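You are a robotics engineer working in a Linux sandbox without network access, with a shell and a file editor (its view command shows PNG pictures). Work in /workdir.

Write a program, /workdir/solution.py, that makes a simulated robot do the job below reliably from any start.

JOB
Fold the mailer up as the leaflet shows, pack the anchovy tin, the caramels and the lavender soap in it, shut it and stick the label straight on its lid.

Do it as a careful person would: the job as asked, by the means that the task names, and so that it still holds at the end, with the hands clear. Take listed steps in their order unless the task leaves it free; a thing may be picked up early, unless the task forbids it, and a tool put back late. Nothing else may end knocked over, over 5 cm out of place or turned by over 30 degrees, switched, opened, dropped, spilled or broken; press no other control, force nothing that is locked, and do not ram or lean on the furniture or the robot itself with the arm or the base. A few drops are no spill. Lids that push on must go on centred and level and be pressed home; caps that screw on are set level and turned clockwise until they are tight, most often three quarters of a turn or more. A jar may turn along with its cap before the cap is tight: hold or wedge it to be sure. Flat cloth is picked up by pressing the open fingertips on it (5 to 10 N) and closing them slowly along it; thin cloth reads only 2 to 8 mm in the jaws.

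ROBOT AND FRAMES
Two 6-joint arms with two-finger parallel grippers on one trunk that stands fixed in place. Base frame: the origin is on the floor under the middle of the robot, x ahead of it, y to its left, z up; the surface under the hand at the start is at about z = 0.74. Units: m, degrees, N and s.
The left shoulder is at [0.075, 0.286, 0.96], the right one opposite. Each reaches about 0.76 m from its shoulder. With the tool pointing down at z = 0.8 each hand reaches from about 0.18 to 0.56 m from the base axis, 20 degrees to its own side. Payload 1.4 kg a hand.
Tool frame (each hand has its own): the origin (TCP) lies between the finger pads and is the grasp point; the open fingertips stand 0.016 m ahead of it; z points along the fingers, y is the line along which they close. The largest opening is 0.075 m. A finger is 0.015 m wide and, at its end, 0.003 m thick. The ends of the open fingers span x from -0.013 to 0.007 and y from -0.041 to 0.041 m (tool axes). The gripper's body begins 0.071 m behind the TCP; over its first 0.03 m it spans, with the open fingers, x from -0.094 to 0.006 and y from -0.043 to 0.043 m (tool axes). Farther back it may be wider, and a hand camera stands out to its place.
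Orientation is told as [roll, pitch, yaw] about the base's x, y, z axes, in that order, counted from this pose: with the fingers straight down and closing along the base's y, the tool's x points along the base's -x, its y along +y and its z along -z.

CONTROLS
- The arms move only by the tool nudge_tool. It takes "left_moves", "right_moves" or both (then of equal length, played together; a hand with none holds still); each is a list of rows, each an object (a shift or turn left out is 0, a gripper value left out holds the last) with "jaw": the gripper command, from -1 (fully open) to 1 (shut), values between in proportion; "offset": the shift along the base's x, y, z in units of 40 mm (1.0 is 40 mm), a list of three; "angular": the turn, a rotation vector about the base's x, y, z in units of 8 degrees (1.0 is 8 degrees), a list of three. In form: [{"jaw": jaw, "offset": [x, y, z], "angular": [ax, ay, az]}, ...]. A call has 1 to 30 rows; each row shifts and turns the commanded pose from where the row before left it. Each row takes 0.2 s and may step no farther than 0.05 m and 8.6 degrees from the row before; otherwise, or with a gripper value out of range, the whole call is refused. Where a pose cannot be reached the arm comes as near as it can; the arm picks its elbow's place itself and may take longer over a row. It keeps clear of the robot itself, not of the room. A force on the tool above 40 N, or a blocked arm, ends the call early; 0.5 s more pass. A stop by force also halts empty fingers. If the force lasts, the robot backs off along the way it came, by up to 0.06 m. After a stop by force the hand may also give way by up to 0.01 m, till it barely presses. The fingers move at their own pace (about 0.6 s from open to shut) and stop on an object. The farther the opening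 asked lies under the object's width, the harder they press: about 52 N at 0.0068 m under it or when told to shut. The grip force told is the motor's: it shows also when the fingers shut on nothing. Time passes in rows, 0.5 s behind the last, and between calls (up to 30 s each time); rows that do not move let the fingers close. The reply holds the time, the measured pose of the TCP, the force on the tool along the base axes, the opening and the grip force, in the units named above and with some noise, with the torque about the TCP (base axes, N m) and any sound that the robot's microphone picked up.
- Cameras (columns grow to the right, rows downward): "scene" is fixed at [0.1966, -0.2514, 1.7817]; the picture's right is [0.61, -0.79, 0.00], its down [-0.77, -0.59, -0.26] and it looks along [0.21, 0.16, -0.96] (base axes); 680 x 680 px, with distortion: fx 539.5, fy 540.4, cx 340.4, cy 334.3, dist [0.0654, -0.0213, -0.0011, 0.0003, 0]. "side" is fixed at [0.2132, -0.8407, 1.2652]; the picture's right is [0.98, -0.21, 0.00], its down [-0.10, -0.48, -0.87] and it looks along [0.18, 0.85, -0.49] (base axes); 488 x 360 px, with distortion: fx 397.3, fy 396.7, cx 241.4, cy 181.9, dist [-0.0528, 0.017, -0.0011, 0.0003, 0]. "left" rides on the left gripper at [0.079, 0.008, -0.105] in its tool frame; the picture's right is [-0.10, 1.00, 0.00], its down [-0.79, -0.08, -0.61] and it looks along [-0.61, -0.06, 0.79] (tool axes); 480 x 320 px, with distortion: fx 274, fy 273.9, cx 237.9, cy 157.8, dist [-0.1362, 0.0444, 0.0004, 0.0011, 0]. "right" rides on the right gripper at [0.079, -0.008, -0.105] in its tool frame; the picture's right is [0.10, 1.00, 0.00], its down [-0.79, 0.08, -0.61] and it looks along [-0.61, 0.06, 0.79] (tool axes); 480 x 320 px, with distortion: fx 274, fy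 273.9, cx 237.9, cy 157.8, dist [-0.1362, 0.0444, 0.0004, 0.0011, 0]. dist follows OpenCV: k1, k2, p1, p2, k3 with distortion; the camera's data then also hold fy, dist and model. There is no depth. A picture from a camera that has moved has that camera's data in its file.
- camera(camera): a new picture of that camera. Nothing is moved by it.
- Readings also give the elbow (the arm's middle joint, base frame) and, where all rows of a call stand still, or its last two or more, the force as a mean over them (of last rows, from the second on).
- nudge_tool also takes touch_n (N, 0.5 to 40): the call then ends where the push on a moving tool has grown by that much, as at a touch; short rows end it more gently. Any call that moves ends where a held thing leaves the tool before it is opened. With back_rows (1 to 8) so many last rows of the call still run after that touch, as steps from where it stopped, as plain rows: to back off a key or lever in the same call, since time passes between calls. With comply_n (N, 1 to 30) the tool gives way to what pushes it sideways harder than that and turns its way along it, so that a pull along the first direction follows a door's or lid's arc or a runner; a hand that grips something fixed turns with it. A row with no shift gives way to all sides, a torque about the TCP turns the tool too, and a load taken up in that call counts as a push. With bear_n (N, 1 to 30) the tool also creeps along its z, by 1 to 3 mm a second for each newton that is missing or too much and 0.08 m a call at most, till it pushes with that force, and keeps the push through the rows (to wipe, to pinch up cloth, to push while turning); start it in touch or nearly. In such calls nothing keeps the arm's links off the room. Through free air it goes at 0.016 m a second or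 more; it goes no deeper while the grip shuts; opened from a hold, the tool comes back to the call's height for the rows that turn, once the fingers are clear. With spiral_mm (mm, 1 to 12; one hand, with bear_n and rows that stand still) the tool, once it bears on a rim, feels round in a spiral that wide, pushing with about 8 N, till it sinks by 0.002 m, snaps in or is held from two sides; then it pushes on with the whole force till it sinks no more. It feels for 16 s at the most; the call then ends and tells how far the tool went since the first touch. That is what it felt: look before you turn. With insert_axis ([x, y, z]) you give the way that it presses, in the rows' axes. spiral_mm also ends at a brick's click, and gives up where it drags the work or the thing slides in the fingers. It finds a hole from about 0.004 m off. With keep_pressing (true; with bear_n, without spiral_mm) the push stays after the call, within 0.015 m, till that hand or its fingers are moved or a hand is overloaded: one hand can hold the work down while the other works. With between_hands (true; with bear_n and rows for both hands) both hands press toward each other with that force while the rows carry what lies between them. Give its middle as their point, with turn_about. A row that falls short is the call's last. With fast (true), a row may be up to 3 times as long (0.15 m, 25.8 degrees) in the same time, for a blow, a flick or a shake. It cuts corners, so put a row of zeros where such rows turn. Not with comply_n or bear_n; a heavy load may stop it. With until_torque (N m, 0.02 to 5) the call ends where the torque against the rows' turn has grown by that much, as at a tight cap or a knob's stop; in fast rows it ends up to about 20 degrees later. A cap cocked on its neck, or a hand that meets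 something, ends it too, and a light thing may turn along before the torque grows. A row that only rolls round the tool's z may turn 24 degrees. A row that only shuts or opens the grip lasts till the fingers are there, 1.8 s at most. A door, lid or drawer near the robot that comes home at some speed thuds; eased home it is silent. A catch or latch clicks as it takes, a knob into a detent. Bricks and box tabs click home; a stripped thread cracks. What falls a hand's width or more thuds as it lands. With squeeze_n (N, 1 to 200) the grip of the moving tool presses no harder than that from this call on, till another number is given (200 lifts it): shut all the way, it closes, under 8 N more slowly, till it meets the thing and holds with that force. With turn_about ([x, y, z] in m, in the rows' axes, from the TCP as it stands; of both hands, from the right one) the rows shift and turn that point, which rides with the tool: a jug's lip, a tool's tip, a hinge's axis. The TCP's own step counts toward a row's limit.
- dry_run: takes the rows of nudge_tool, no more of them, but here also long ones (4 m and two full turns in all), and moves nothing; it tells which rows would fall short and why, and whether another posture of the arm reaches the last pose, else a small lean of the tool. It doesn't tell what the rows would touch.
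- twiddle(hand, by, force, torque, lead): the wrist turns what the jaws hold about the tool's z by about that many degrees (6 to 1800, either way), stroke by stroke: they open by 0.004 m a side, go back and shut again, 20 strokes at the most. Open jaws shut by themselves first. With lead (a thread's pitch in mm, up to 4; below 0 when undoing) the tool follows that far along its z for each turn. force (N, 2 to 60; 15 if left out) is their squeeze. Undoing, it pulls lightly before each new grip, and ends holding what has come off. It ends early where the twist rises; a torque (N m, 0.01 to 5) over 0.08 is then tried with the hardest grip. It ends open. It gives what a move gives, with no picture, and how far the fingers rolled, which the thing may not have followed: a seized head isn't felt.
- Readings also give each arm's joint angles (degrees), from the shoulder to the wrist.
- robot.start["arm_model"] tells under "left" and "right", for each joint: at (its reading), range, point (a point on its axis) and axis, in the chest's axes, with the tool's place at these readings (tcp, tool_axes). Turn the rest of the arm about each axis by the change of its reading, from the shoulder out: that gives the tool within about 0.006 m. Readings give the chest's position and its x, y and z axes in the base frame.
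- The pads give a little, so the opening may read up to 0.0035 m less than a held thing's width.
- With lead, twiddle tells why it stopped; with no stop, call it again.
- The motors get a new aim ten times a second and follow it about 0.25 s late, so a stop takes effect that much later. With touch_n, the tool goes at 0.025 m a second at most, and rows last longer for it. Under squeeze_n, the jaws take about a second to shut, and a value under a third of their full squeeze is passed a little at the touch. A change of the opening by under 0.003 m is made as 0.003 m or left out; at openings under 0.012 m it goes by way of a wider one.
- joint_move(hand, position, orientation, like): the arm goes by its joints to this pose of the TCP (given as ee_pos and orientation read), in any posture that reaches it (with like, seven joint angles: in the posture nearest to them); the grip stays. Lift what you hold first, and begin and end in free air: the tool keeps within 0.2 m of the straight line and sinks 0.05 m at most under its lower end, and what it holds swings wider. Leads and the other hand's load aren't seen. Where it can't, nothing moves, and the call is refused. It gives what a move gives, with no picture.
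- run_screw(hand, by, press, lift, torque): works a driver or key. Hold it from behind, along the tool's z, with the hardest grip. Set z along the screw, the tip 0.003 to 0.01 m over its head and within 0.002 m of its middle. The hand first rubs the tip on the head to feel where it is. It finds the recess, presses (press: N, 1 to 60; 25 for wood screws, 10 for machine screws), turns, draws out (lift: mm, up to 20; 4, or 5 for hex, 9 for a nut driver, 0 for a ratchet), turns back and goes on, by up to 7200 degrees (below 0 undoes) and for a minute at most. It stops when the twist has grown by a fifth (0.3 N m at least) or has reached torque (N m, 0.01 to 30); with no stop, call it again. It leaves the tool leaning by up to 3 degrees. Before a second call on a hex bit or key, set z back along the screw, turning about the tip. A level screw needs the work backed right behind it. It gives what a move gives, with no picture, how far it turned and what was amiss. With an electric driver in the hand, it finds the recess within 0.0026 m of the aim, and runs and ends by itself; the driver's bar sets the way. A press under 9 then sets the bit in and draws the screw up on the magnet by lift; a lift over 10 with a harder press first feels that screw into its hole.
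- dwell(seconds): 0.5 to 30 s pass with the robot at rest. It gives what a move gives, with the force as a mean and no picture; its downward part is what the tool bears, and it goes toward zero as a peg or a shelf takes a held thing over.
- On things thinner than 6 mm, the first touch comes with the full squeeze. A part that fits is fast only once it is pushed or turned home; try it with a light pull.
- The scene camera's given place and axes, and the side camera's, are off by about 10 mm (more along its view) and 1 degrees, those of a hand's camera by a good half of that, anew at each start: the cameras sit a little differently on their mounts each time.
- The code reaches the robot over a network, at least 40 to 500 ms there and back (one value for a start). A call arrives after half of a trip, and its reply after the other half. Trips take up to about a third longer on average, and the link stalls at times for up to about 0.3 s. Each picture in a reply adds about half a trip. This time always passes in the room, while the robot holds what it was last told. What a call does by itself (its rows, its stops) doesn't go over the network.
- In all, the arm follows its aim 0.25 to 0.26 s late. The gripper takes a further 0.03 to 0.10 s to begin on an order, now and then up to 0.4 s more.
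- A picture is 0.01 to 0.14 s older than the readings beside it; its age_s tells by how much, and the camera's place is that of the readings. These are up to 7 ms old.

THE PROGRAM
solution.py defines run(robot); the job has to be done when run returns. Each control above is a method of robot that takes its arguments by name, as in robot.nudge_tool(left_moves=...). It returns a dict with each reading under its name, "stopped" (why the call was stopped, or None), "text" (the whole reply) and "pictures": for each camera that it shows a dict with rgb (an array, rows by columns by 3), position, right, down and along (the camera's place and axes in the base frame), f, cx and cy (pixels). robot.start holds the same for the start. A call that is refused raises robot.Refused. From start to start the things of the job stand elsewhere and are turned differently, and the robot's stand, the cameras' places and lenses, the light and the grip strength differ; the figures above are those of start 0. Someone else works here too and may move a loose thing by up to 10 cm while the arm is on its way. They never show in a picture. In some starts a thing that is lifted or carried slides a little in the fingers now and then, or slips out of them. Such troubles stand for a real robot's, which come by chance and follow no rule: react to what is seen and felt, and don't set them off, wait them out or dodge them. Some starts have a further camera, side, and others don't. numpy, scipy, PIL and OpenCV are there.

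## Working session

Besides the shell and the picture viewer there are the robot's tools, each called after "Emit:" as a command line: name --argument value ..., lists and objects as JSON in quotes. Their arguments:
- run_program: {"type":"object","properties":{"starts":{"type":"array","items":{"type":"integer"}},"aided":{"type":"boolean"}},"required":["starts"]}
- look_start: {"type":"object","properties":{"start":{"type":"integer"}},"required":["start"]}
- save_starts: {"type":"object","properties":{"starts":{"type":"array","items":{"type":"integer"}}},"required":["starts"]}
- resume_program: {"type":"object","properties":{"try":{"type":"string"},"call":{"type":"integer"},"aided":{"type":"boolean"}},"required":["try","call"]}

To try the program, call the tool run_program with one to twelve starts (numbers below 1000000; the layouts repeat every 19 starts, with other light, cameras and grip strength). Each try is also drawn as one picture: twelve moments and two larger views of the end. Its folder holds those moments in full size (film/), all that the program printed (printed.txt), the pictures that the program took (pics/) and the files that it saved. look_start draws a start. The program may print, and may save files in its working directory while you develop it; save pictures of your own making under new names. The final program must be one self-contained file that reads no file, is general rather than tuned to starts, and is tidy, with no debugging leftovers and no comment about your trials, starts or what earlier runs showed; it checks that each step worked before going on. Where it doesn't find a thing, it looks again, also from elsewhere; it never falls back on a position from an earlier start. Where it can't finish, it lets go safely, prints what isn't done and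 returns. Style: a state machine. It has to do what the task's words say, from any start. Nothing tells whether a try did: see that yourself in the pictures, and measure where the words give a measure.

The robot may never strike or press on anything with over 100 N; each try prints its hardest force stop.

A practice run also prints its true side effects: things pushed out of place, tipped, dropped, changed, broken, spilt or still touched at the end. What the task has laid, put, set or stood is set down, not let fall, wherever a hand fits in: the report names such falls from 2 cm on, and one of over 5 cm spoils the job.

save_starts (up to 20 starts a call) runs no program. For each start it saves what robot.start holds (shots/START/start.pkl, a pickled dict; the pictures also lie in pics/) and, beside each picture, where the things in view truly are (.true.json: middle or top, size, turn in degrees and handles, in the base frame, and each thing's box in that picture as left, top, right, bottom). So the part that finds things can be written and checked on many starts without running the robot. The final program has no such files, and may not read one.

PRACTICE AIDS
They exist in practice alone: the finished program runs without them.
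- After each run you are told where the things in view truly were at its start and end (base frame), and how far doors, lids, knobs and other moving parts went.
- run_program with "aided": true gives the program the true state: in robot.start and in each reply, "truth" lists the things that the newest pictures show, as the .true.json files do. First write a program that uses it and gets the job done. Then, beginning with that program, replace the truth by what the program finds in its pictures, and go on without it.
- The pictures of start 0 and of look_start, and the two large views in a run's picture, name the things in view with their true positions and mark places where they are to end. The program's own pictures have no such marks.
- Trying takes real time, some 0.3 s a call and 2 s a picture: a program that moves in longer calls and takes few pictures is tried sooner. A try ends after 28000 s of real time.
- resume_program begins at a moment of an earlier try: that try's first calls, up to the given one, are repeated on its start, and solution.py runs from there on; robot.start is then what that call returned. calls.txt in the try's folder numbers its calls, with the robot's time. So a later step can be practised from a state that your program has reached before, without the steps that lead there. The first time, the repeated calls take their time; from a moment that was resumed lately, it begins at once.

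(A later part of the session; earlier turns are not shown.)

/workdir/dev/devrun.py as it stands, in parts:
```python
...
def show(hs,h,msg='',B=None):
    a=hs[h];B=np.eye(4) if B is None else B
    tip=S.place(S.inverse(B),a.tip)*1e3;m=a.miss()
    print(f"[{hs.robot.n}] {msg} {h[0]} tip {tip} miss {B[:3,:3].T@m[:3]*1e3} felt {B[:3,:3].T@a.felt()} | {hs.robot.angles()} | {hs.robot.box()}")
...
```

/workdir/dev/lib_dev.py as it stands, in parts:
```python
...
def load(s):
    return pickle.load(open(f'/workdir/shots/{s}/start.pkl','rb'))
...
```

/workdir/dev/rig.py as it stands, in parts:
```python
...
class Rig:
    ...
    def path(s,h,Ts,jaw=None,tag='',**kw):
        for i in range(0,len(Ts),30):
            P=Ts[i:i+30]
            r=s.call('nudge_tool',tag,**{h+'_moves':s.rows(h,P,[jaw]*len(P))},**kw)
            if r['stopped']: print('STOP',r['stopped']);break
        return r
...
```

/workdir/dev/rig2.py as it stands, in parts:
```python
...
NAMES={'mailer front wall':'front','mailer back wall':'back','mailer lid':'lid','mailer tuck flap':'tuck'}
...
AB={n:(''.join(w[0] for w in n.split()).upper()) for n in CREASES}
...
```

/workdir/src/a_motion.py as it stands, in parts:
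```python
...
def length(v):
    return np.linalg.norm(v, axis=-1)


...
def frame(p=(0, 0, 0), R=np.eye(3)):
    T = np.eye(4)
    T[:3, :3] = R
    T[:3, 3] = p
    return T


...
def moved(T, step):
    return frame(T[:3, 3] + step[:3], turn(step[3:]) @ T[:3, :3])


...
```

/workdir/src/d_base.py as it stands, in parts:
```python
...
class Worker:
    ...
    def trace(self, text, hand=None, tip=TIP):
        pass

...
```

Emit:
run_program --starts '[5,0,2]' --aided true

```text
start 5: the program ran to its end; ended at 1411 s after 931 calls; force stops 0; side effects: gp box left inner is still touched; gp box right roll is still touched; picture: runs/075_start5/film.png
truly, at the start (base frame, m): mailer middle [0.387, -0.059, 0.741], turned -102.0 degrees; anchovy tin middle [0.393, 0.273, 0.749], turned -74.0 degrees; mailer inside top [0.391, -0.06, 0.743], turned -102.0 degrees; caramels middle [0.613, 0.199, 0.749], turned 107.0 degrees; lavender soap middle [0.326, -0.37, 0.749], turned 77.0 degrees; label middle [0.448, -0.416, 0.815], turned -95.0 degrees; mailer left front ear middle [0.326, 0.078, 0.741], turned to -0.0 degrees (shut 90.0, open 0.0); mailer front wall middle [0.299, -0.04, 0.741], turned to 0.0 degrees (shut 90.0, open 0.0); mailer left outer wall middle [0.415, 0.068, 0.741], turned to -0.0 degrees (shut 90.0, open 0.0); mailer right front ear middle [0.274, -0.159, 0.741], turned to -0.0 degrees (shut 90.0, open 0.0); mailer left wall top middle [0.422, 0.102, 0.741], turned to 0.0 degrees (shut 90.0, open 0.0); mailer right outer wall middle [0.359, -0.186, 0.741], turned to -0.0 degrees (shut 90.0, open 0.0); mailer right wall top middle [0.352, -0.22, 0.741], turned to 0.0 degrees (shut 90.0, open 0.0); mailer left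 inner wall middle [0.429, 0.135, 0.741], turned to 0.0 degrees (shut 90.0, open 0.0); mailer right inner wall middle [0.345, -0.254, 0.741], turned to 0.0 degrees (shut 90.0, open 0.0); mailer right back ear middle [0.448, -0.197, 0.741], turned to 0.0 degrees (shut 90.0, open 0.0)
truly, at the end (base frame, m): mailer middle [0.444, -0.085, 0.741], turned -93.0 degrees; anchovy tin middle [0.343, 0.447, 0.749], turned -74.0 degrees; mailer inside top [0.448, -0.085, 0.743], turned -93.0 degrees; caramels middle [0.613, 0.192, 0.749], turned 105.0 degrees; lavender soap middle [0.326, -0.37, 0.749], turned 77.0 degrees; label middle [0.448, -0.416, 0.815], turned -95.0 degrees; mailer left inner wall middle [0.448, 0.001, 0.776], turned to 92.3 degrees (shut 90.0, open 0.0); mailer left outer wall middle [0.449, 0.013, 0.773], turned to 89.6 degrees (shut 90.0, open 0.0); mailer right wall top middle [0.439, -0.179, 0.804], turned to 94.0 degrees (shut 90.0, open 0.0); mailer left front ear middle [0.415, 0.011, 0.772], turned to 89.5 degrees (shut 90.0, open 0.0); mailer left wall top middle [0.449, 0.01, 0.805], turned to 77.0 degrees (shut 90.0, open 0.0); mailer left back ear middle [0.482, 0.008, 0.772], turned to 89.5 degrees (shut 90.0, open 0.0); mailer right inner wall middle [0.44, -0.177, 0.773], turned to 86.3 degrees (shut 90.0, open 0.0); mailer right outer wall middle [0.439, -0.183, 0.773], turned to 90.4 degrees (shut 90.0, open 0.0); mailer right front ear middle [0.406, -0.178, 0.772], turned to 90.0 degrees (shut 90.0, open 0.0); mailer right back ear middle [0.473, -0.182, 0.772], turned to 90.1 degrees (shut 90.0, open 0.0)
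truly, parts that move: mailer left front ear turns from 90 (shut) to 0 (open) degrees: -0 at the start, -22.1 to 139.1 on the way, 89.5 at the end; mailer front wall turns from 90 (shut) to 0 (open) degrees: 0 at the start, 0 to 144.4 on the way, 88.4 at the end; mailer left outer wall turns from 90 (shut) to 0 (open) degrees: -0 at the start, -0 to 90.4 on the way, 89.6 at the end; mailer right front ear turns from 90 (shut) to 0 (open) degrees: -0 at the start, -22.1 to 140.9 on the way, 90 at the end; mailer left wall top turns from 90 (shut) to 0 (open) degrees: 0 at the start, -0.2 to 98.2 on the way, 77 at the end; mailer right outer wall turns from 90 (shut) to 0 (open) degrees: -0 at the start, -0.2 to 90.4 on the way, 90.4 at the end; mailer right wall top turns from 90 (shut) to 0 (open) degrees: 0 at the start, 0 to 94 on the way, 94 at the end; mailer left inner wall turns from 90 (shut) to 0 (open) degrees: 0 at the start, 0 to 92.3 on the way, 92.3 at the end
room r 14
  [902] locate mailer 285 0.96
  [902] SEE mailer  437 -76 y-1.5 err -7 10 1.5 LI=16(26) RBE=85(90) 0.3s
  [904] home r [ -8.8 -93.6  61.7] miss [4.8 1.6 5.3] felt [  0.4   0.4 -24.6]
  [905] room l 24
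  [908] locate mailer 195 0.87
  [908] SEE mailer  436 -76 y-1.8 err -8 10 1.2 LT=15(6) LI=15(26) RBE=86(90) RT=88(93) 0.2s
  [910] rolled [150, 76, 189, 37] 0.0552 l [ -7.5 168.2  55. ] miss [-0.5  1.3  1.5] felt [-0.4 -0.3 -0.3]
  [911] rolled [122, 85, 161, 46] 0.0552 l [ -6.6 140.5  65. ] miss [-1.4  1.   0.5] felt [-0.2 -1.1 -0.6]
  [912] rolled [92, 85, 131, 46] 0.0552 l [ -7.9 109.7  67.2] miss [-0.1  1.8 -1.7] felt [-0.3 -1.5 -1.4]
  [913] rolled [84, 81, 121, 44] 0.052 l [ -8.2 101.5  63.5] miss [ 0.2  1.  -1. ] felt [ 0.1 -2.3 -2.9]
  [914] rolled [77, 75, 113, 42] 0.0492 l [-7.9 97.5 59.3] miss [-0.1 -2.5 -0.8] felt [ 1.2 -4.2 -6.7]
  [915] rolled [70, 59, 102, 36] 0.04 l [-5.5 86.8 50. ] miss [-2.5 -0.8 -2.5] felt [ 0.7 -1.7 -6.1]
  [916] rolled [65, 43, 101, 33] 0.0372 l [-3.5 80.6 42.1] miss [-4.5  2.4 -4.1] felt [-0.  -0.1 -4.6]
  [917] rolled [66, 31, 101, 27] 0.0342 l [-3.5 82.3 30.6] miss [-4.5  1.2 -1.6] felt [-0.9  0.4 -2.5]
  [918] rolled [73, 24, 101, 23] 0.0276 l [-3.7 85.  27.7] miss [-4.3  2.  -4.2] felt [-0.3  0.  -2.8]
  [919] pinched 0.0176 l [-2.8 89.4 31.6] miss [-5.2  5.6 -0.6] felt [-0.9  1.   1.5]
  [922] pinched 0.0174 l [-2.5 90.8 32.3] miss [-5.5  4.2 -1.3] felt [-0.8  0.6  0.8]
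  [923] slid 8 0.0174 l [-3.6 91.5 30.7] miss [-4.4  3.5  0.3] felt [-0.8  0.6 -6.8]
  [924] slid 13 0.0174 l [-5.  91.9 28.7] miss [-3.   3.1 -0.7] felt [ -0.2   0.3 -12.7]
  [925] slid 17 0.0176 l [-6.  93.1 25.5] miss [-2.   1.9 -0.5] felt [ -0.3   0.4 -16.4]
  [926] slid 20 0.018 l [-8.  94.3 21.6] miss [-0.   0.7  0.4] felt [ -0.2   0.3 -19.4]
  [927] slid 23 0.0184 l [-8.6 94.1 18.3] miss [0.6 0.9 0.7] felt [  0.    0.2 -22.5]
  [928] slid 26 0.0184 l [-10.4  95.4  12.7] miss [ 2.4 -0.4  3.3] felt [  0.    0.2 -24.8]
  [929] slid 29 0.0208 l [-10.7  94.2   1.8] miss [ 2.7  0.8 11.2] felt [ -1.1   1.1 -24.4]
   [931] >> left hand out of reach, approached as far as the arm can: row 1 (row 1: the arm can't take that pose from this posture; short by 0.0 m and 4.0 degrees)
  !! an arm fell short of its path ['working', 'roll_side', 'lock_side', 'grip', 'send']
While working: an arm fell short of its path
END recovering 931 2056s 09:33 BW=89 FW=88 LBE=90 LFE=90 LIW=92 LOW=90 LWT=77 RBE=90 RFE=90? RIW=86 ROW=90 RWT=94 | 444 -85 741 y-3 t0

start 0: the program ran to its end; ended at 0 s after 0 calls; force stops 0; side effects: none; picture: runs/075_start0/film.png
truly, at the start (base frame, m): mailer middle [0.416, -0.055, 0.741], turned -89.0 degrees; anchovy tin middle [0.647, 0.217, 0.749], turned 6.0 degrees; mailer inside top [0.42, -0.055, 0.743], turned -89.0 degrees; caramels middle [0.363, 0.35, 0.749], turned -70.0 degrees; lavender soap middle [0.34, -0.371, 0.749], turned -23.0 degrees; label middle [0.469, -0.357, 0.815], turned -68.0 degrees; mailer right front ear middle [0.329, -0.178, 0.741], turned to -0.0 degrees (shut 90.0, open 0.0); mailer right outer wall middle [0.418, -0.185, 0.741], turned to -0.0 degrees (shut 90.0, open 0.0); mailer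 right wall top middle [0.419, -0.22, 0.741], turned to 0.0 degrees (shut 90.0, open 0.0); mailer right inner wall middle [0.42, -0.254, 0.741], turned to 0.0 degrees (shut 90.0, open 0.0); mailer front wall middle [0.326, -0.057, 0.741], turned to 0.0 degrees (shut 90.0, open 0.0); mailer right back ear middle [0.507, -0.174, 0.741], turned to 0.0 degrees (shut 90.0, open 0.0); mailer left front ear middle [0.324, 0.064, 0.741], turned to -0.0 degrees (shut 90.0, open 0.0); label feeder middle [0.503, -0.344, 0.777], turned -68.0 degrees; mailer back wall middle [0.507, -0.053, 0.741], turned to -0.0 degrees (shut 90.0, open 0.0); mailer left outer wall middle [0.413, 0.075, 0.741], turned to -0.0 degrees (shut 90.0, open 0.0)
truly, at the end (base frame, m): mailer middle [0.416, -0.055, 0.741], turned -89.0 degrees; anchovy tin middle [0.647, 0.217, 0.749], turned 6.0 degrees; mailer inside top [0.42, -0.055, 0.743], turned -89.0 degrees; caramels middle [0.363, 0.35, 0.749], turned -70.0 degrees; lavender soap middle [0.34, -0.371, 0.749], turned -23.0 degrees; label middle [0.469, -0.357, 0.815], turned -68.0 degrees; mailer right front ear middle [0.329, -0.178, 0.741], turned to -0.0 degrees (shut 90.0, open 0.0); mailer right outer wall middle [0.418, -0.185, 0.741], turned to -0.0 degrees (shut 90.0, open 0.0); mailer right wall top middle [0.419, -0.22, 0.741], turned to 0.0 degrees (shut 90.0, open 0.0); mailer right inner wall middle [0.42, -0.254, 0.741], turned to 0.0 degrees (shut 90.0, open 0.0); mailer front wall middle [0.326, -0.057, 0.741], turned to 0.0 degrees (shut 90.0, open 0.0); mailer right back ear middle [0.507, -0.174, 0.741], turned to 0.0 degrees (shut 90.0, open 0.0); mailer left front ear middle [0.324, 0.064, 0.741], turned to -0.0 degrees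 (shut 90.0, open 0.0); label feeder middle [0.503, -0.344, 0.777], turned -68.0 degrees; mailer back wall middle [0.507, -0.053, 0.741], turned to -0.0 degrees (shut 90.0, open 0.0); mailer left outer wall middle [0.413, 0.075, 0.741], turned to -0.0 degrees (shut 90.0, open 0.0)
truly, parts that move: mailer right front ear turns from 90 (shut) to 0 (open) degrees: -0 at the start, -0 to -0 on the way, -0 at the end; mailer right outer wall turns from 90 (shut) to 0 (open) degrees: -0 at the start, -0 to -0 on the way, -0 at the end; mailer right wall top turns from 90 (shut) to 0 (open) degrees: 0 at the start, 0 to 0 on the way, 0 at the end; mailer right inner wall turns from 90 (shut) to 0 (open) degrees: 0 at the start, 0 to 0 on the way, 0 at the end; mailer front wall turns from 90 (shut) to 0 (open) degrees: 0 at the start, 0 to 0 on the way, 0 at the end; mailer right back ear turns from 90 (shut) to 0 (open) degrees: 0 at the start, 0 to 0 on the way, 0 at the end; mailer left front ear turns from 90 (shut) to 0 (open) degrees: -0 at the start, -0 to -0 on the way, -0 at the end; mailer back wall turns from 90 (shut) to 0 (open) degrees: -0 at the start, -0 to -0 on the way, -0 at the end
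  !! the left hand can't reach [0.3 0.1 1. ] ['surveying', 'survey', 'limber', 'follow', 'plan']
While surveying: the left hand can't reach [0.3 0.1 1. ]
  !! the left hand can't reach [0.3 0.1 1. ] ['surveying', 'survey', 'limber', 'follow', 'plan']
While surveying: the left hand can't reach [0.3 0.1 1. ]
  !! the left hand can't reach [0.3 0.1 1. ] ['surveying', 'survey', 'limber', 'follow', 'plan']
While surveying: the left hand can't reach [0.3 0.1 1. ]
  !! the left hand can't reach [0.3 0.1 1. ] ['surveying', 'survey', 'limber', 'follow', 'plan']
While surveying: the left hand can't reach [0.3 0.1 1. ]
END recovering 0 0s 08:59  | 416 -55 741 y1 t0

start 2: the program ran to its end; ended at 1243 s after 829 calls; force stops 1, the hardest at 85 N; side effects: none; picture: runs/075_start2/film.png
truly, at the start (base frame, m): mailer middle [0.342, 0.137, 0.741], turned -54.0 degrees; anchovy tin middle [0.638, 0.305, 0.749], turned -92.0 degrees; mailer inside top [0.345, 0.139, 0.743], turned -54.0 degrees; caramels middle [0.456, 0.469, 0.749], turned -97.0 degrees; lavender soap middle [0.386, -0.253, 0.749], turned -18.0 degrees; label middle [0.552, -0.222, 0.815], turned -113.0 degrees; mailer left back ear middle [0.343, 0.287, 0.741], turned to 0.0 degrees (shut 90.0, open 0.0); mailer right front ear middle [0.341, -0.013, 0.741], turned to -0.0 degrees (shut 90.0, open 0.0); mailer left outer wall middle [0.266, 0.242, 0.741], turned to -0.0 degrees (shut 90.0, open 0.0); mailer back wall middle [0.415, 0.19, 0.741], turned to -0.0 degrees (shut 90.0, open 0.0); mailer left wall top middle [0.245, 0.271, 0.741], turned to 0.0 degrees (shut 90.0, open 0.0); mailer left inner wall middle [0.225, 0.298, 0.741], turned to 0.0 degrees (shut 90.0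, open 0.0); mailer left front ear middle [0.199, 0.183, 0.741], turned to -0.0 degrees (shut 90.0, open 0.0); mailer right wall top middle [0.438, 0.003, 0.741], turned to 0.0 degrees (shut 90.0, open 0.0); mailer left lid wing middle [0.423, 0.332, 0.741], turned to 0.0 degrees (shut 90.0, open 0.0); mailer right outer wall middle [0.418, 0.032, 0.741], turned to -0.0 degrees (shut 90.0, open 0.0)
truly, at the end (base frame, m): mailer middle [0.221, -0.204, 0.8], turned -87.0 degrees; anchovy tin middle [0.549, 0.568, 0.749], turned -93.0 degrees; mailer inside top [0.223, -0.204, 0.796], turned -87.0 degrees; caramels middle [0.456, 0.469, 0.749], turned -97.0 degrees; lavender soap middle [0.367, -0.46, 0.749], turned -18.0 degrees; label middle [0.552, -0.222, 0.815], turned -113.0 degrees; mailer right front ear middle [0.254, -0.301, 0.842], turned to 83.0 degrees (shut 90.0, open 0.0); mailer right wall top middle [0.281, -0.339, 0.808], turned to 38.3 degrees (shut 90.0, open 0.0); mailer right inner wall middle [0.295, -0.309, 0.81], turned to 65.5 degrees (shut 90.0, open 0.0); mailer right outer wall middle [0.252, -0.321, 0.804], turned to 51.7 degrees (shut 90.0, open 0.0); mailer front wall middle [0.242, -0.203, 0.867], turned to 81.6 degrees (shut 90.0, open 0.0); mailer right back ear middle [0.265, -0.3, 0.768], turned to 83.1 degrees (shut 90.0, open 0.0); mailer right lid wing middle [0.357, -0.307, 0.742], turned to 1.0 degrees (shut 90.0, open 0.0); mailer back wall middle [0.261, -0.202, 0.742], turned to 81.3 degrees (shut 90.0, open 0.0); mailer left front ear middle [0.242, -0.098, 0.844], turned to 68.0 degrees (shut 90.0, open 0.0); mailer lid middle [0.35, -0.197, 0.742], turned to 0.3 degrees (shut 90.0, open 0.0)
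truly, parts that move: mailer left back ear turns from 90 (shut) to 0 (open) degrees: 0 at the start, -19.2 to 138.9 on the way, 66.8 at the end; mailer right front ear turns from 90 (shut) to 0 (open) degrees: -0 at the start, -19.8 to 140.1 on the way, 83 at the end; mailer left outer wall turns from 90 (shut) to 0 (open) degrees: -0 at the start, -0 to 11.3 on the way, 3.3 at the end; mailer back wall turns from 90 (shut) to 0 (open) degrees: -0 at the start, -0 to 100 on the way, 81.3 at the end; mailer left wall top turns from 90 (shut) to 0 (open) degrees: 0 at the start, -0.2 to 1.3 on the way, 1.3 at the end; mailer left inner wall turns from 90 (shut) to 0 (open) degrees: 0 at the start, 0 to 1.3 on the way, 1.1 at the end; mailer left front ear turns from 90 (shut) to 0 (open) degrees: -0 at the start, -19.8 to 141.4 on the way, 68 at the end; mailer right wall top turns from 90 (shut) to 0 (open) degrees: 0 at the start, -0.7 to 71.1 on the way, 38.3 at the end
) RT=88(38) RI=88(66) 3.6s
  [784] locate mailer 449 0.00
  [784] search mailer 0.49
  [784] locate mailer 361 0.03
  [784] SEE mailer UNSEEN 359 2 y-3.8 err 138 206 -6.8 B=86(81) LFE=86(68) RO=90(52) RT=88(38) RI=88(66) 3.5s
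  [784] locate mailer 449 0.00
  [784] search mailer 0.49
  [784] locate mailer 361 0.03
  [784] SEE mailer UNSEEN 359 2 y-3.8 err 138 206 -6.8 B=86(81) LFE=86(68) RO=90(52) RT=88(38) RI=88(66) 3.5s
  [792] locate mailer 303 0.00
  [792] search mailer 0.40
  [792] SEE mailer UNSEEN 359 2 y-3.8 err 138 206 -6.8 B=86(81) LFE=86(68) RO=90(52) RT=88(38) RI=88(66) 3.6s
  [800] locate mailer 391 0.01
  [800] search mailer 0.38
  [800] SEE mailer UNSEEN 359 2 y-3.8 err 138 206 -6.8 B=86(81) LFE=86(68) RO=90(52) RT=88(38) RI=88(66) 3.0s
  !! the right hand has no room at [ 0.4 -0.6  1. ] ['advance', 'recovering', 'seek', 'stand_aside', 'route']
While recovering: the right hand has no room at [ 0.4 -0.6  1. ]
  !! the right hand can't reach [ 0.3 -0.4  1. ] ['recovering', 'withdraw', 'go', 'follow', 'plan']
  [805] room l 51
  [807] room r 50
  [812] locate mailer 465 0.01
  [812] search mailer 0.49
  [812] locate mailer 387 0.07
  [812] SEE mailer UNSEEN 359 2 y-3.8 err 138 206 -6.8 B=86(81) LFE=86(68) RO=90(52) RT=88(38) RI=88(66) 3.5s
  [812] locate mailer 465 0.01
  [812] search mailer 0.49
  [812] locate mailer 387 0.07
  [812] SEE mailer UNSEEN 359 2 y-3.8 err 138 206 -6.8 B=86(81) LFE=86(68) RO=90(52) RT=88(38) RI=88(66) 3.4s
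  [812] locate mailer 445 0.00
  [812] search mailer 0.49
  [812] locate mailer 381 0.03
  [812] SEE mailer UNSEEN 359 2 y-3.8 err 138 206 -6.8 B=86(81) LFE=86(68) RO=90(52) RT=88(38) RI=88(66) 3.2s
  [812] locate mailer 445 0.00
  [812] search mailer 0.49
  [812] locate mailer 381 0.03
  [812] SEE mailer UNSEEN 359 2 y-3.8 err 138 206 -6.8 B=86(81) LFE=86(68) RO=90(52) RT=88(38) RI=88(66) 2.8s
  [820] locate mailer 296 0.00
  [820] search mailer 0.40
  [820] SEE mailer UNSEEN 359 2 y-3.8 err 138 206 -6.8 B=86(81) LFE=86(68) RO=90(52) RT=88(38) RI=88(66) 3.8s
  [828] locate mailer 390 0.01
  [828] search mailer 0.38
  [828] SEE mailer UNSEEN 359 2 y-3.8 err 138 206 -6.8 B=86(81) LFE=86(68) RO=90(52) RT=88(38) RI=88(66) 3.2s
  !! the left hand has no room at [0.4 0.6 1. ] ['advance', 'recovering', 'seek', 'stand_aside', 'route']
While recovering: the left hand has no room at [0.4 0.6 1. ]
END recovering 829 1669s 09:26 BW=81 FW=82 LBE=67? LFE=68 LLW=3? LOW=3? RBE=83 RFE=83 RIW=66 ROW=52 RWT=38 | 221 -204 800 y3 t81
```

```bash
cd /workdir; cat > dev/show.sh <<'E'
# compact view of a run's trace: show.sh RUN_start [grep -v pattern] [width]
d=$(ls -d /workdir/runs/${1:-}* | tail -1); f=$d/trace.txt; [ -f $f ] || f=$d/printed.txt
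grep -v "locate\|^ *File\|^     \|snapshot" $f | grep -v "${2:-swing\|lags}" | sed 's/np.float64(\([0-9]*\)\.[0-9]*)/\1/g; s/  */ /g; s/\[ /[/g; s/ [0-9.]*s$//' | cut -c1-${3:-150}
E
cat > dev/brief.sh <<'E'
# one line a step: the step, calls, what was measured afterwards
for d in /workdir/runs/$1*; do echo "## $(basename $d)"; f=$d/trace.txt; [ -f $f ] || f=$d/printed.txt
python - $f <<'P'
import sys,re
out=[];cur=None
for l in open(sys.argv[1]):
    l=l.strip();m=re.match(r'\[(\d+)\] (.*)',l);t=m[2] if m else l
    if t.startswith('=='):
        w=re.sub(r'np.float64\((\d+)\.\d+\)',r'\1',t[3:]);w=re.sub(r" the|'|,\)|\)",'',w);cur=[f'{m[1]} {w}',{},[]];out.append(cur);continue
    if cur is None: cur=['survey',{},[]];out.append(cur)
    if t.startswith('SEE mailer'):
        for k,v in re.findall(r' ([A-Z]+)=(\S+)',t): cur[1][k]=v
        if 'UNSEEN' in t and 'UNSEEN' not in cur[2]: cur[2].append('UNSEEN')
    elif t.startswith('room ') and int(t.split()[2])<3: cur[2].append(t)
    elif t.startswith(('!!','STOPPED','to ','clearing','>>','Not done','END','The mailer','Traceback')) or 'Error' in t: cur[2].append(t[:110])
for c in out: print(c[0],'|',' '.join(f'{k}={v}' for k,v in c[1].items()),'|','; '.join(c[2][:7]+c[2][7:][-1:]))
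P
done
E
bash dev/brief.sh 075_start5; bash dev/brief.sh 075_start2
```

```text
## 075_start5
survey |  | to [380.   0.] 0 in 5; clearing anchovy tin
126 crease front and back walls (right | B=33(33) F=41(41) | 
205 raise back wall (left, 105 | B=54(53) LW=3 | 
243 stand back wall up (left, 150 | B=84 | 
288 stand front wall up (right, 152 | LW=5(3) F=86(85) LFE=0(-9) RFE=0(-9) RW=3(0) | 
330 fold right front ear in (right, front, 142 | L=2(1) LFE=0(-9) RFE=86(84) F=82(82) | 
372 fold left front ear in (left, front, 142 | LFE=82(82) | 
414 fold right back ear in (right, back, 142 | B=75 RBE=87 LW=3(3) RW=0(0) | 
456 fold left back ear in (left, back, 142 | L=-0(1) RFE=84(83) B=77 LBE=84 LFE=84(82) | 
499 raise right side (right | LBE=82(82) RFE=85(67) F=78(78) L=-2 | STOPPED stopped in row 6 (left hand): the arm was blocked (hand on something outside); the commanded pose is n; !! the end of the right strip didn't come up ['drive', 'advance', 'working', 'raise_side', 'expect']
574 raise right side (right | LBE=84(82) RFE=85(67) RT=17(4) RI=17(28) RO=37(37) | 
625 roll right side in (right, 3 | RI=88(99) F=80(89) B=86(88) L=-0 RT=88(92) LFE=84(88) RO=90(90) | >> heard: click, click
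679 raise left side (left | F=89(89) RBE=84(90) RT=88(92) B=91(89) L=-3(-0) RW=-2 | STOPPED stopped in row 6 (right hand): the arm was blocked (hand on something outside); the commanded pose is ; !! the end of the left strip didn't come up ['drive', 'advance', 'working', 'raise_side', 'expect']
761 raise left side (left | RT=88(92) RFE=83 | STOPPED stopped in row 6 (right hand): the arm was blocked (hand on something outside); the commanded pose is ; !! the end of the left strip didn't come up ['drive', 'advance', 'working', 'raise_side', 'expect']
845 raise left side (left | LW=0 LT=16(6) LI=16(26) LO=36(36) | 
897 roll left side in (left, 3 | LI=15(26) RBE=86(90) LT=15(6) RT=88(93) | >> left hand out of reach, approached as far as the arm can: row 1 (row 1: the arm can't take that pose from t; !! an arm fell short of its path ['working', 'roll_side', 'lock_side', 'grip', 'send']; END recovering 931 2056s 09:33 BW=89 FW=88 LBE=90 LFE=90 LIW=92 LOW=90 LWT=77 RBE=90 RFE=90? RIW=86 ROW=90 RWT
## 075_start2
survey |  | to [380.  60.] 0 in 10; clearing anchovy tin
171 crease front and back walls (right | B=33(33) F=39(38) | 
256 raise back wall (left, 105 | B=53(52) LW=4(3) | 
293 stand back wall up (left, 150 | B=84 L=4 | 
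336 stand front wall up (right, 152 | LBE=0(-7) RW=2 F=85(85) LFE=0(-8) RFE=0(-8) | 
378 fold right front ear in (right, front, 142 | LFE=0(-8) LBE=0(-7) RFE=85(83) F=81(81) | 
420 fold left front ear in (left, front, 142 | RBE=0(-7) LFE=85(84) LBE=0(-7) B=80(81) | room l 1; to [320.   0.] -16 in 8; clearing lavender soap
549 fold right back ear in (right, back, 142 | LBE=0(-7) RBE=87(83) B=77(76) L=1 RW=-0 | to [360.   0.] 0 in 5
616 fold left back ear in (left, back, 142 | LBE=83 RBE=85(83) L=-1 | 
659 raise right side (right | RT=10(3) RI=11(18) RO=43(44) | 
709 roll right side in (right, 3 | RI=88(66) F=82(92) B=86(81) RT=88(38) LFE=86(68) LBE=82(67) RFE=84(89) RO=90(52) | >> right hand out of reach, approached as far as the arm can: row 1 (row 1: the arm would meet the robot's bod; !! an arm fell short of its path ['lock_side', 'go', 'go', 'follow', 'send']; STOPPED stopped in row 1 (right hand): the force on the tool passed its limit at 85 N (the readings are from a; UNSEEN; !! the left hand has no room at [0.4 0.6 1. ] ['advance', 'recovering', 'seek', 'stand_aside', 'route']; !! the right hand can't reach [ 0.3 -0.4  1. ] ['recovering', 'withdraw', 'go', 'follow', 'plan']; !! the right hand has no room at [ 0.4 -0.6  1. ] ['advance', 'recovering', 'seek', 'stand_aside', 'route']; END recovering 829 1669s 09:26 BW=81 FW=82 LBE=67? LFE=68 LLW=3? LOW=3? RBE=83 RFE=83 RIW=66 ROW=52 RWT=38 | 2
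```

```bash
cd /workdir; bash dev/show.sh 075_start5 "lags\|scan\|room" 170 | sed -n '/\[499\] ==/,/\[625\] ==/p' | grep -v SEE | head -75
```

```text
 [499] == raise the right side ('right',)
 [506] STOPPED stopped in row 6 (left hand): the arm was blocked (hand on something outside); the commanded pose is now the measured one
 [514] down r [-16. -237.1 2.1] miss [2. 2.1 -2.1] felt [0.7 0.2 -6. ]
 [516] edge r [-18.2 -210.8 2.2] miss [4.2 -16.2 -0.1] felt [1.4 6. -6.1]
 [518] swing 2 force 0.5 r [-10.1 -190.1 9.9] miss [-3.9 -36.8 -0.6] felt [-0.2 1.9 2.7]
 [519] swing 6 force 1.5 r [-7.9 -187.1 19.5] miss [-6.1 -38.6 -1.7] felt [-0.3 1.8 2.8]
 [524] search mailer 0.64
 [532] down r [-16.6 -237.4 2. ] miss [2.6 2.4 -2. ] felt [0.5 0.3 -5.6]
 [534] edge r [-18. -224.1 1.7] miss [4. -2.9 0.3] felt [1. 8.4 -5.6]
 [536] swing 2 force 0.5 r [-8.7 -187.4 10.2] miss [-5.3 -39.4 -1.1] felt [-0.3 2. 3.4]
 [537] swing 6 force 1.5 r [-7.2 -184.2 21. ] miss [-6.8 -41.5 -3.4] felt [-0.4 1.8 3. ]
 [542] search mailer 0.63
 [550] down r [-16.7 -237.2 1.6] miss [2.7 2.2 -1.6] felt [0.4 0.2 -4.1]
 [552] edge r [-18.9 -219.9 1.6] miss [4.9 -7.1 -0.1] felt [1.3 7.8 -5.6]
 [554] swing 2 force 0.5 r [-10. -188.4 9.5] miss [-4. -38.4 -0.8] felt [0.2 2.7 2.7]
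 [555] swing 6 force 1.5 r [-6.9 -186.1 18.8] miss [-7.1 -39.6 -1.7] felt [-0.9 2.3 4.5]
 [560] search mailer 0.60
 !! the end of the right strip didn't come up ['drive', 'advance', 'working', 'raise_side', 'expect']
While working: the end of the right strip didn't come up
 [574] == raise the right side ('right',)
 [587] down r [-15.4 -236.2 1.2] miss [1.4 1.2 -1.2] felt [0.6 0.2 -4.8]
 [589] edge r [-17.1 -223. 1.2] miss [3.1 -4. 0.1] felt [1. 8.5 -5. ]
 [591] swing 2 force 0.5 r [-16.5 -222.4 3.8] miss [2.5 -4.4 4.6] felt [0.2 8.3 0.9]
 [592] swing 6 force 1.5 r [-16.7 -222.2 12.3] miss [2.7 -3.5 4.6] felt [-0. 8.4 1.7]
 [593] swing 10 force 1.7 r [-16.5 -219.5 21.5] miss [2.5 -3.8 3.7] felt [0.1 8.4 1. ]
 [594] swing 14 force 1.9 r [-16.6 -215.9 29.3] miss [2.6 -4.1 3.7] felt [0.4 8.5 0.2]
 [595] swing 18 force 2.0 r [-16.7 -210.5 38.7] miss [2.7 -5.1 1.6] felt [0.5 7.7 -0.7]
 [596] swing 22 force 2.0 r [-14.7 -195.5 48.2] miss [0.7 -14.7 -1.2] felt [1. 5.8 -2.8]
 [598] swing 16 force 0.0 r [-7.1 -174.4 43.4] miss [-6.9 -43.6 -6.8] felt [0.7 2.1 -2.1]
 [604] under r [5.4 -197.7 14.1] miss [-3. -4.6 -4.5] felt [0.3 1.3 -1.2]
 [608] pinched 0.0146 r [-1.2 -180.6 51. ] miss [-0.8 2. 4. ] felt [0.1 0.7 -0.2]
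 [611] held r [-0.6 -103.4 108.9] miss [-1.4 2.7 -9.1] felt [0.5 2.2 -2.6]
 [625] == roll the right side in ('right', 3)
```

```bash
cd /workdir; bash dev/show.sh 075_start2 "lags\|scan" 260 | sed -n '/\[709\] ==/,/UNSEEN/p' | head -50
```

```text
 [709] == roll the right side in ('right', 3)
 [710] room l 12
 [714] SEE mailer 360 2 y-3.8 err -19 5 0.2 RI=11(18)
 [717] drawn l [-2.9 101.9 51.3] miss [0.9 -0.9 1.7] felt [0. -0.3 -11.9]
 [718] room r 7
 [721] search mailer 0.65
 [721] SEE mailer 359 2 y-3.8 err -20 6 0.2 F=82(92) B=86(86) RT=9(2) RI=10(18)
 [723] rolled [150, 76, 189, 37] 0.0554 r [-8.5 -167.5 55.2] miss [0.5 -2. 1.3] felt [-0.9 -0.7 0.7]
 [724] rolled [122, 85, 161, 46] 0.0554 r [-6.6 -139.1 66.2] miss [-1.4 -2.4 -0.7] felt [-0.7 -0.2 0.5]
 [725] rolled [92, 85, 131, 46] 0.0552 r [-7.8 -110.2 67.2] miss [-0.2 -1.3 -1.7] felt [-0. 2. -1.6]
 [726] rolled [84, 81, 121, 44] 0.0522 r [-7.8 -103.3 63.6] miss [-0.2 0.8 -1.1] felt [0.7 4. -4.2]
 [727] rolled [77, 75, 113, 42] 0.0493 r [-7.2 -96.8 58.8] miss [-0.8 1.8 -0.3] felt [1.1 4.2 -6.3]
 [728] rolled [70, 59, 102, 36] 0.0381 r [-3.7 -85.2 52.2] miss [-4.3 -0.8 -4.7] felt [1.1 2.4 -7.2]
 [729] rolled [65, 43, 101, 33] 0.0357 r [-3. -82.7 42.2] miss [-5. -0.3 -4.2] felt [0.3 1.1 -6.4]
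 [730] rolled [66, 31, 101, 27] 0.0334 r [-2.5 -83.1 33. ] miss [-5.5 -0.4 -4. ] felt [-0.3 0.6 -4.8]
 [731] rolled [73, 24, 101, 23] 0.0275 r [-3. -86.1 28.1] miss [-5. -0.9 -4.6] felt [-0.3 0.3 -3.4]
 [732] pinched 0.0083 r [-2.6 -94.4 28.4] miss [-5.4 -0.6 2.6] felt [-1.5 -0.1 0.9]
 [735] pinched 0.0088 r [-2. -95.2 29.7] miss [-6. 0.2 1.3] felt [-1. 0.4 -0.2]
 [736] slid 8 0.0088 r [-3.1 -95.3 29. ] miss [-4.9 0.3 2. ] felt [-0.8 0.3 -8.1]
 [737] slid 13 0.0088 r [-4.3 -95.6 27.4] miss [-3.7 0.6 0.6] felt [-0.5 0.3 -13.5]
 [738] slid 17 0.0088 r [-6.1 -96.6 25.6] miss [-1.9 1.6 -0.6] felt [-0.6 0.2 -17.6]
 [739] slid 20 0.0088 r [-7.3 -97.2 24.6] miss [-0.7 2.2 -2.6] felt [0.2 0.5 -22.3]
 [740] slid 23 0.009 r [-9.4 -98.8 19.3] miss [1.4 3.8 -0.3] felt [0.3 0.6 -24.7]
 [741] slid 26 0.0091 r [-10.2 -99. 13.8] miss [2.2 4. 2.2] felt [0.1 0.5 -27. ]
 [742] >> right hand out of reach, approached as far as the arm can: row 1 (row 1: the arm would meet the robot's body; short by 0.004 m and 1.0 degrees)
 !! an arm fell short of its path ['lock_side', 'go', 'go', 'follow', 'send']
While working: an arm fell short of its path
 [743] STOPPED stopped in row 1 (right hand): the force on the tool passed its limit at 85 N (the readings are from after the stop); the commanded pose is now the measured one
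 [748] room l 51
 [751] room r 50
 [756] search mailer 0.39
 [756] SEE mailer UNSEEN 359 2 y-3.8 err 91 179 -33.8 LFE=86(68) LBE=82(67) RFE=84(89) RO=90(89) RT=88(60) RI=88(108)
```

```bash
cd /workdir; cat > dev/lg.py <<'E'
import pickle,sys,glob,numpy as np
sys.path.insert(0,'/workdir/dev')
from rig2 import *
def LOG(run): return pickle.load(open(glob.glob(f'/workdir/runs/{run}*')[0]+'/log.pkl','rb'))
def tr(l,names): 
    T={NAMES[t['name']]:t['now'] for t in l['r'].get('truth',[]) if t['name'] in NAMES}
    return ' '.join(f"{AB[c]}={T[c]:.0f}" for c in T if AB[c] in names)
if __name__=='__main__':
    L=LOG(sys.argv[1]);a,b=map(int,sys.argv[2:4]);h=sys.argv[4];names=sys.argv[5].split(',')
    for l in L:
        r=l['r']
        if a<=l['n']<=b and l['name']!='camera':
            m=[t for t in r.get('truth',[]) if t['name']=='mailer']
            print(l['n'],l['name'][:5],np.array(r[h+'_ee_pos'])*1e3,'op %.1f g%.0f'%(r[h+'_opening']*1e3,r[h+'_grip_force']),'F',np.array(r[h+'_ft_force']).round(),tr(l,names),m and (np.array(m[0]['centre'])*1e3).round(),[x[:90] for x in r['text'].split('\n') if x.startswith(('heard','stopped')) or 'short' in x] or '')
E
python dev/lg.py 075_start5 645 663 right RT,RI,RO,F,B,RFE; python dev/lg.py 075_start5 916 931 left LT,LI,LO,F,B;  python dev/lg.py 075_start2 729 745 right RT,RI,RO,F,B
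```

```text
645 nudge [406.2  25.2 790.4] op 36.4 g1 F [-4. -5.  4.] RT=67 RI=65 RO=90 RFE=90 [412. 116. 741.] 
646 nudge [405.6  25.7 781.8] op 34.6 g0 F [-5. -5.  3.] RI=67 RO=88 RT=80 RFE=89 [412. 116. 741.] 
647 nudge [405.5  23.1 779.4] op 26.0 g1 F [-5. -6.  4.] RI=75 RO=88 RT=83 RFE=89 [412. 116. 741.] 
648 nudge [406.8  16.4 781.3] op 8.4 g52 F [-0. -0. -3.] RI=107 RO=90 RFE=90 RT=73 [413. 117. 742.] 
649 nudge [403.5  12.8 780.7] op 18.4 g0 F [-1. -1. -4.] RO=90 RI=106 RFE=90 RT=73 [413. 117. 741.] 
650 nudge [403.5  12.8 780.9] op 18.4 g0 F [-1. -0. -3.] RO=90 RI=106 RFE=90 RT=73 [413. 117. 741.] 
651 nudge [404.4  15.6 782.8] op 9.2 g8 F [-2. -1. -0.] RI=107 RO=90 RFE=90 RT=73 [413. 116. 742.] 
652 nudge [403.9  14.8 781.9] op 9.2 g8 F [1. 2. 1.] RI=107 RO=90 RFE=90 RT=73 [413. 116. 742.] 
653 nudge [403.   14.2 779.6] op 9.2 g10 F [ 0.  1. 14.] RI=104 RO=90 RFE=90 RT=76 [413. 116. 741.] 
654 nudge [402.1  13.5 771.1] op 9.6 g11 F [-0.  1. 17.] RI=100 RO=90 RFE=90 RT=81 [413. 116. 741.] ['heard: click, click']
655 nudge [403.7  15.9 771.6] op 9.2 g9 F [-1. -0.  4.] RO=90 RI=100 RFE=90 RT=81 [413. 116. 741.] 
656 nudge [404.3  15.  771.5] op 18.4 g0 F [0. 1. 2.] RO=90 RI=99 RFE=90 RT=80 [413. 116. 741.] 
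657 nudge [404.2  14.8 771.3] op 35.2 g0 F [1. 2. 1.] RO=90 RI=99 RFE=90 RT=80 [413. 116. 741.] 
658 nudge [395.1  21.3 837. ] op 35.2 g0 F [ 1. -1. -3.] RT=80 RI=99 RFE=90 RO=90 [413. 116. 741.] 
659 nudge [390.8  16.6 844.6] op 35.2 g0 F [ 0. -1. -3.] RT=80 RFE=90 RI=99 RO=90 [413. 116. 741.] 
660 joint [390.4  16.1 847. ] op 35.2 g0 F [ 0. -1. -4.] RT=80 RFE=90 RI=99 RO=90 [413. 116. 741.] 
661 nudge [411.4  29.6 826.3] op 0.0 g38 F [ 2. -1.  3.] RT=80 RI=99 RO=90 RFE=90 [413. 116. 741.] 
916 nudge [435.6  -2.9 800.5] op 37.2 g1 F [-5.  4.  3.] LT=76 LI=52 LO=90 [444. -86. 741.] 
917 nudge [435.3  -4.1 788.7] op 34.2 g0 F [-5.  5.  3.] LI=52 LO=88 LT=92 [444. -86. 741.] 
918 nudge [435.1  -2.8 785.6] op 27.6 g1 F [-6.  6.  3.] LI=56 LO=89 LT=98 [444. -86. 741.] 
919 nudge [437.3   1.9 790.4] op 17.6 g39 F [-0.  1. -2.] LI=82 LO=89 LT=85 [444. -85. 743.] 
920 nudge [437.8   3.2 790.8] op 18.2 g3 F [ 0. -0. -3.] LI=81 LO=89 LT=85 [444. -85. 742.] 
921 nudge [437.8   3.2 791. ] op 18.2 g2 F [ 0. -0. -3.] LI=81 LO=89 LT=85 [444. -85. 742.] 
922 nudge [437.6   3.2 791.1] op 17.4 g7 F [-2.  1.  1.] LI=83 LO=89 LT=84 [444. -85. 742.] 
923 nudge [436.6   3.9 789.5] op 17.4 g7 F [ 1. -1.  2.] LI=83 LO=89 LT=84 [444. -85. 742.] 
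924 nudge [435.3   4.2 786.3] op 17.4 g8 F [-0.  1. 14.] LI=83 LO=89 LT=84 [444. -85. 741.] 
925 nudge [434.2   5.5 783. ] op 17.6 g9 F [ 0. -1. 19.] LI=83 LO=89 LT=84 [444. -85. 741.] 
926 nudge [432.3   6.7 779. ] op 18.0 g11 F [-2.  1. 22.] LI=83 LO=89 LT=84 [444. -85. 741.] 
927 nudge [431.6   6.5 775.7] op 18.4 g12 F [-0. -1. 26.] LI=84 LO=89 LT=83 [444. -85. 741.] 
928 nudge [430.    7.7 770.1] op 18.4 g14 F [-0. -2. 27.] LI=84 LO=89 LT=83 [444. -85. 741.] 
929 nudge [429.6   6.5 759.1] op 20.8 g14 F [ 2. -2. 27.] LI=85 LO=89 LT=83 [444. -85. 741.] 
930 nudge [437.5   2.2 770.3] op 20.4 g11 F [-4.  4.  7.] LI=86 LO=89 LT=82 [444. -85. 741.] 
931 nudge [437.4   1.9 771.9] op 18.6 g10 F [-0.  1.  1.] LI=92 LO=90 LT=77 [444. -85. 741.] ["left hand out of reach, approached as far as the arm can: row 1 (row 1: the arm can't take"]
729 nudge [364.5 -86.  796.1] op 35.7 g2 F [-3. -4.  4.] RT=70 RI=63 RO=90 [379.  -3. 741.] 
730 nudge [364.6 -83.6 788.1] op 33.4 g1 F [-3. -4.  4.] RI=76 RO=90 RT=70 [379.  -3. 741.] 
731 nudge [363.8 -85.4 783.6] op 27.5 g1 F [-4. -5.  3.] RI=85 RO=90 RT=71 [379.  -3. 741.] 
732 nudge [364.7 -93.9 784.8] op 8.3 g50 F [-0.  1. -5.] RI=111 RO=90 RT=69 [379.  -3. 742.] 
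733 nudge [364.7 -93.7 785.6] op 18.6 g1 F [-0.  0. -5.] RI=107 RO=90 RT=66 [379.  -3. 742.] 
734 nudge [364.7 -93.6 785.8] op 18.6 g0 F [-1.  1. -4.] RI=107 RO=90 RT=66 [379.  -3. 742.] 
735 nudge [365.2 -94.8 786.2] op 8.8 g21 F [-0. -0. -0.] RI=112 RO=90 RT=68 [379.  -3. 742.] 
736 nudge [364.2 -94.7 785.5] op 8.8 g21 F [2. 2. 0.] RI=112 RO=90 RT=68 [379.  -3. 742.] 
737 nudge [362.8 -95.1 783. ] op 8.8 g22 F [ 1.  1. 14.] RI=112 RO=90 RT=68 [379.  -3. 741.] 
738 nudge [360.8 -96.1 781.1] op 8.8 g22 F [-1.  2. 19.] RI=112 RO=90 RT=68 [379.  -3. 741.] 
739 nudge [359.5 -96.6 780.1] op 8.8 g22 F [-2. -1. 24.] RI=112 RO=90 RT=68 [379.  -3. 741.] 
740 nudge [357.3 -97.8 774.8] op 9.0 g23 F [-1.  0. 26.] RI=112 RO=90 RT=68 [379.  -3. 741.] 
741 nudge [356.5 -97.8 769.4] op 9.1 g24 F [-0. -0. 28.] RI=112 RO=90 RT=68 [379.  -3. 741.] 
742 nudge [356.8 -98.1 767.7] op 9.0 g23 F [-1.  1. 27.] RO=90 RI=111 RT=69 [379.  -3. 741.] ['right hand out of reach, approached as far as the arm can: row 1 (row 1: the arm would mee']
743 nudge [353.6 -99.8 761.6] op 21.0 g0 F [-1. -1.  6.] RO=90 RI=112 RT=68 [378.  -4. 741.] ['stopped in row 1 (right hand): the force on the tool passed its limit at 85 N (the reading']
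744 nudge [ 349.2 -104.1  803.8] op 21.1 g1 F [ 0. -1. -4.] RO=89 RI=107 RT=61 [373. -23. 762.] 
745 nudge [ 347.6 -105.4  803.9] op 21.1 g0 F [-0.  0. -4.] RO=89 RI=108 RT=61 [373. -25. 761.] 
```

```bash
cd /workdir; cat > dev/t42.py <<'E'
from lg import *
from scipy.spatial.transform import Rotation as Ro
for run in ('075_start5','075_start2'):
    L=LOG(run);cmd={};res=[]
    for l in L:
        r=l['r']
        if 'left_ee_pos' not in r: continue
        M={h:frame(r[h+'_ee_pos'],Ro.from_euler('xyz',r[h+'_orientation'],degrees=True).as_matrix()@DOWN) for h in HANDS}
        if l['name']=='joint_move': cmd[l['kw']['hand']]=frame(l['kw']['position'],Ro.from_euler('xyz',l['kw']['orientation'],degrees=True).as_matrix()@DOWN)
        if l['name']=='nudge_tool':
            for h in HANDS:
                rows=l['kw'].get(h+'_moves',[])
                if h in cmd and rows:
                    for row in rows: cmd[h]=moved(cmd[h],np.r_[np.array(row['offset'])*0.04,np.radians(row['angular'])*8])
                    g=gap(cmd[h],M[h]);res.append((round(length(g[:3])*1e3),round(np.degrees(length(g[3:]))),l['n'],h[0],len(rows),'STOP' if r['stopped'] else ''))
        if r['stopped']: cmd=dict(M)
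    print(run,'pos',sorted(res)[::-1][:14]);print('ang',sorted(res,key=lambda t:-t[1])[:14]);print([x for x in res if x[-1]])
    print([l['r']['text'][:330] for l in L if l['r'].get('stopped')][:1])
E
cd dev; python t42.py; grep -h "left_joint\|range" ../runs/075_start5/printed.txt | head -2; python - <<'E'
import pickle
st=pickle.load(open('/workdir/shots/0/start.pkl','rb'));print(st['arm_model']['left']['range'])
E
```

```text
075_start5 pos [(187, 30, 686, 'r', 6, 'STOP'), (174, 30, 768, 'r', 6, 'STOP'), (173, 31, 506, 'l', 6, 'STOP'), (148, 25, 929, 'l', 3, ''), (147, 26, 852, 'r', 3, ''), (143, 27, 581, 'l', 6, ''), (139, 25, 666, 'r', 10, ''), (138, 22, 928, 'l', 3, ''), (126, 21, 927, 'l', 3, ''), (113, 16, 138, 'l', 3, ''), (112, 18, 926, 'l', 3, ''), (105, 16, 177, 'l', 5, ''), (103, 19, 904, 'r', 10, ''), (99, 16, 925, 'l', 3, '')]
ang [(173, 31, 506, 'l', 6, 'STOP'), (187, 30, 686, 'r', 6, 'STOP'), (174, 30, 768, 'r', 6, 'STOP'), (143, 27, 581, 'l', 6, ''), (147, 26, 852, 'r', 3, ''), (139, 25, 666, 'r', 10, ''), (148, 25, 929, 'l', 3, ''), (138, 22, 928, 'l', 3, ''), (126, 21, 927, 'l', 3, ''), (103, 19, 904, 'r', 10, ''), (112, 18, 926, 'l', 3, ''), (113, 16, 138, 'l', 3, ''), (105, 16, 177, 'l', 5, ''), (99, 16, 925, 'l', 3, '')]
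[(173, 31, 506, 'l', 6, 'STOP'), (187, 30, 686, 'r', 6, 'STOP'), (174, 30, 768, 'r', 6, 'STOP')]
['clock: 806.0\nleft_ee_pos: [0.408, 0.0288, 0.7616]\nleft_orientation: [28.4, -24.2, -106.6]\nleft_ft_force: [-1.5, 1.3, 7.2]\nleft_wrist_torque: [0.09, 0.06, 0.03]\nleft_opening: 0.0\nleft_grip_force: 36.1\nleft_joint angles: [39.6, 34.5, 0.0, 123.4, -13.7, 81.5, -58.1]\nleft_elbow: [0.1911, 0.1921, 1.178]\nright_ee_pos: [0.3151, -0.2578']
075_start2 pos [(161, 30, 666, 'l', 6, ''), (110, 19, 742, 'r', 3, ''), (105, 16, 183, 'l', 3, ''), (104, 19, 743, 'r', 2, 'STOP'), (99, 17, 741, 'r', 3, ''), (98, 16, 263, 'r', 3, ''), (96, 16, 226, 'l', 5, ''), (89, 16, 740, 'r', 3, ''), (89, 16, 427, 'r', 3, ''), (89, 16, 300, 'r', 3, ''), (87, 15, 232, 'r', 3, ''), (85, 15, 233, 'r', 3, ''), (84, 15, 231, 'r', 2, ''), (82, 14, 739, 'r', 3, '')]
ang [(161, 30, 666, 'l', 6, ''), (110, 19, 742, 'r', 3, ''), (104, 19, 743, 'r', 2, 'STOP'), (99, 17, 741, 'r', 3, ''), (105, 16, 183, 'l', 3, ''), (96, 16, 226, 'l', 5, ''), (98, 16, 263, 'r', 3, ''), (89, 16, 300, 'r', 3, ''), (89, 16, 427, 'r', 3, ''), (89, 16, 740, 'r', 3, ''), (84, 15, 231, 'r', 2, ''), (87, 15, 232, 'r', 3, ''), (85, 15, 233, 'r', 3, ''), (68, 15, 385, 'l', 3, '')]
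[(104, 19, 743, 'r', 2, 'STOP')]
['clock: 1096.1\nleft_ee_pos: [0.3798, 0.0891, 0.8182]\nleft_orientation: [-2.6, 50.4, 81.5]\nleft_ft_force: [-2.1, 0.4, 1.5]\nleft_mean force: [0.19, 1.23, 13.66]\nleft_wrist_torque: [0.11, -0.02, 0.02]\nleft_opening: 0.031\nleft_grip_force: 0.0\nleft_joint angles: [9.4, 38.4, 0.0, 119.0, 17.5, 39.7, 94.5]\nleft_elbow: [0.2408, 0.2701, 1.']
[[-148.0, 173.0], [-88.0, 118.0], [0.0, 0.0], [2.0, 175.0], [-88.0, 88.0], [2.0, 178.0], [-118.0, 118.0]]
```

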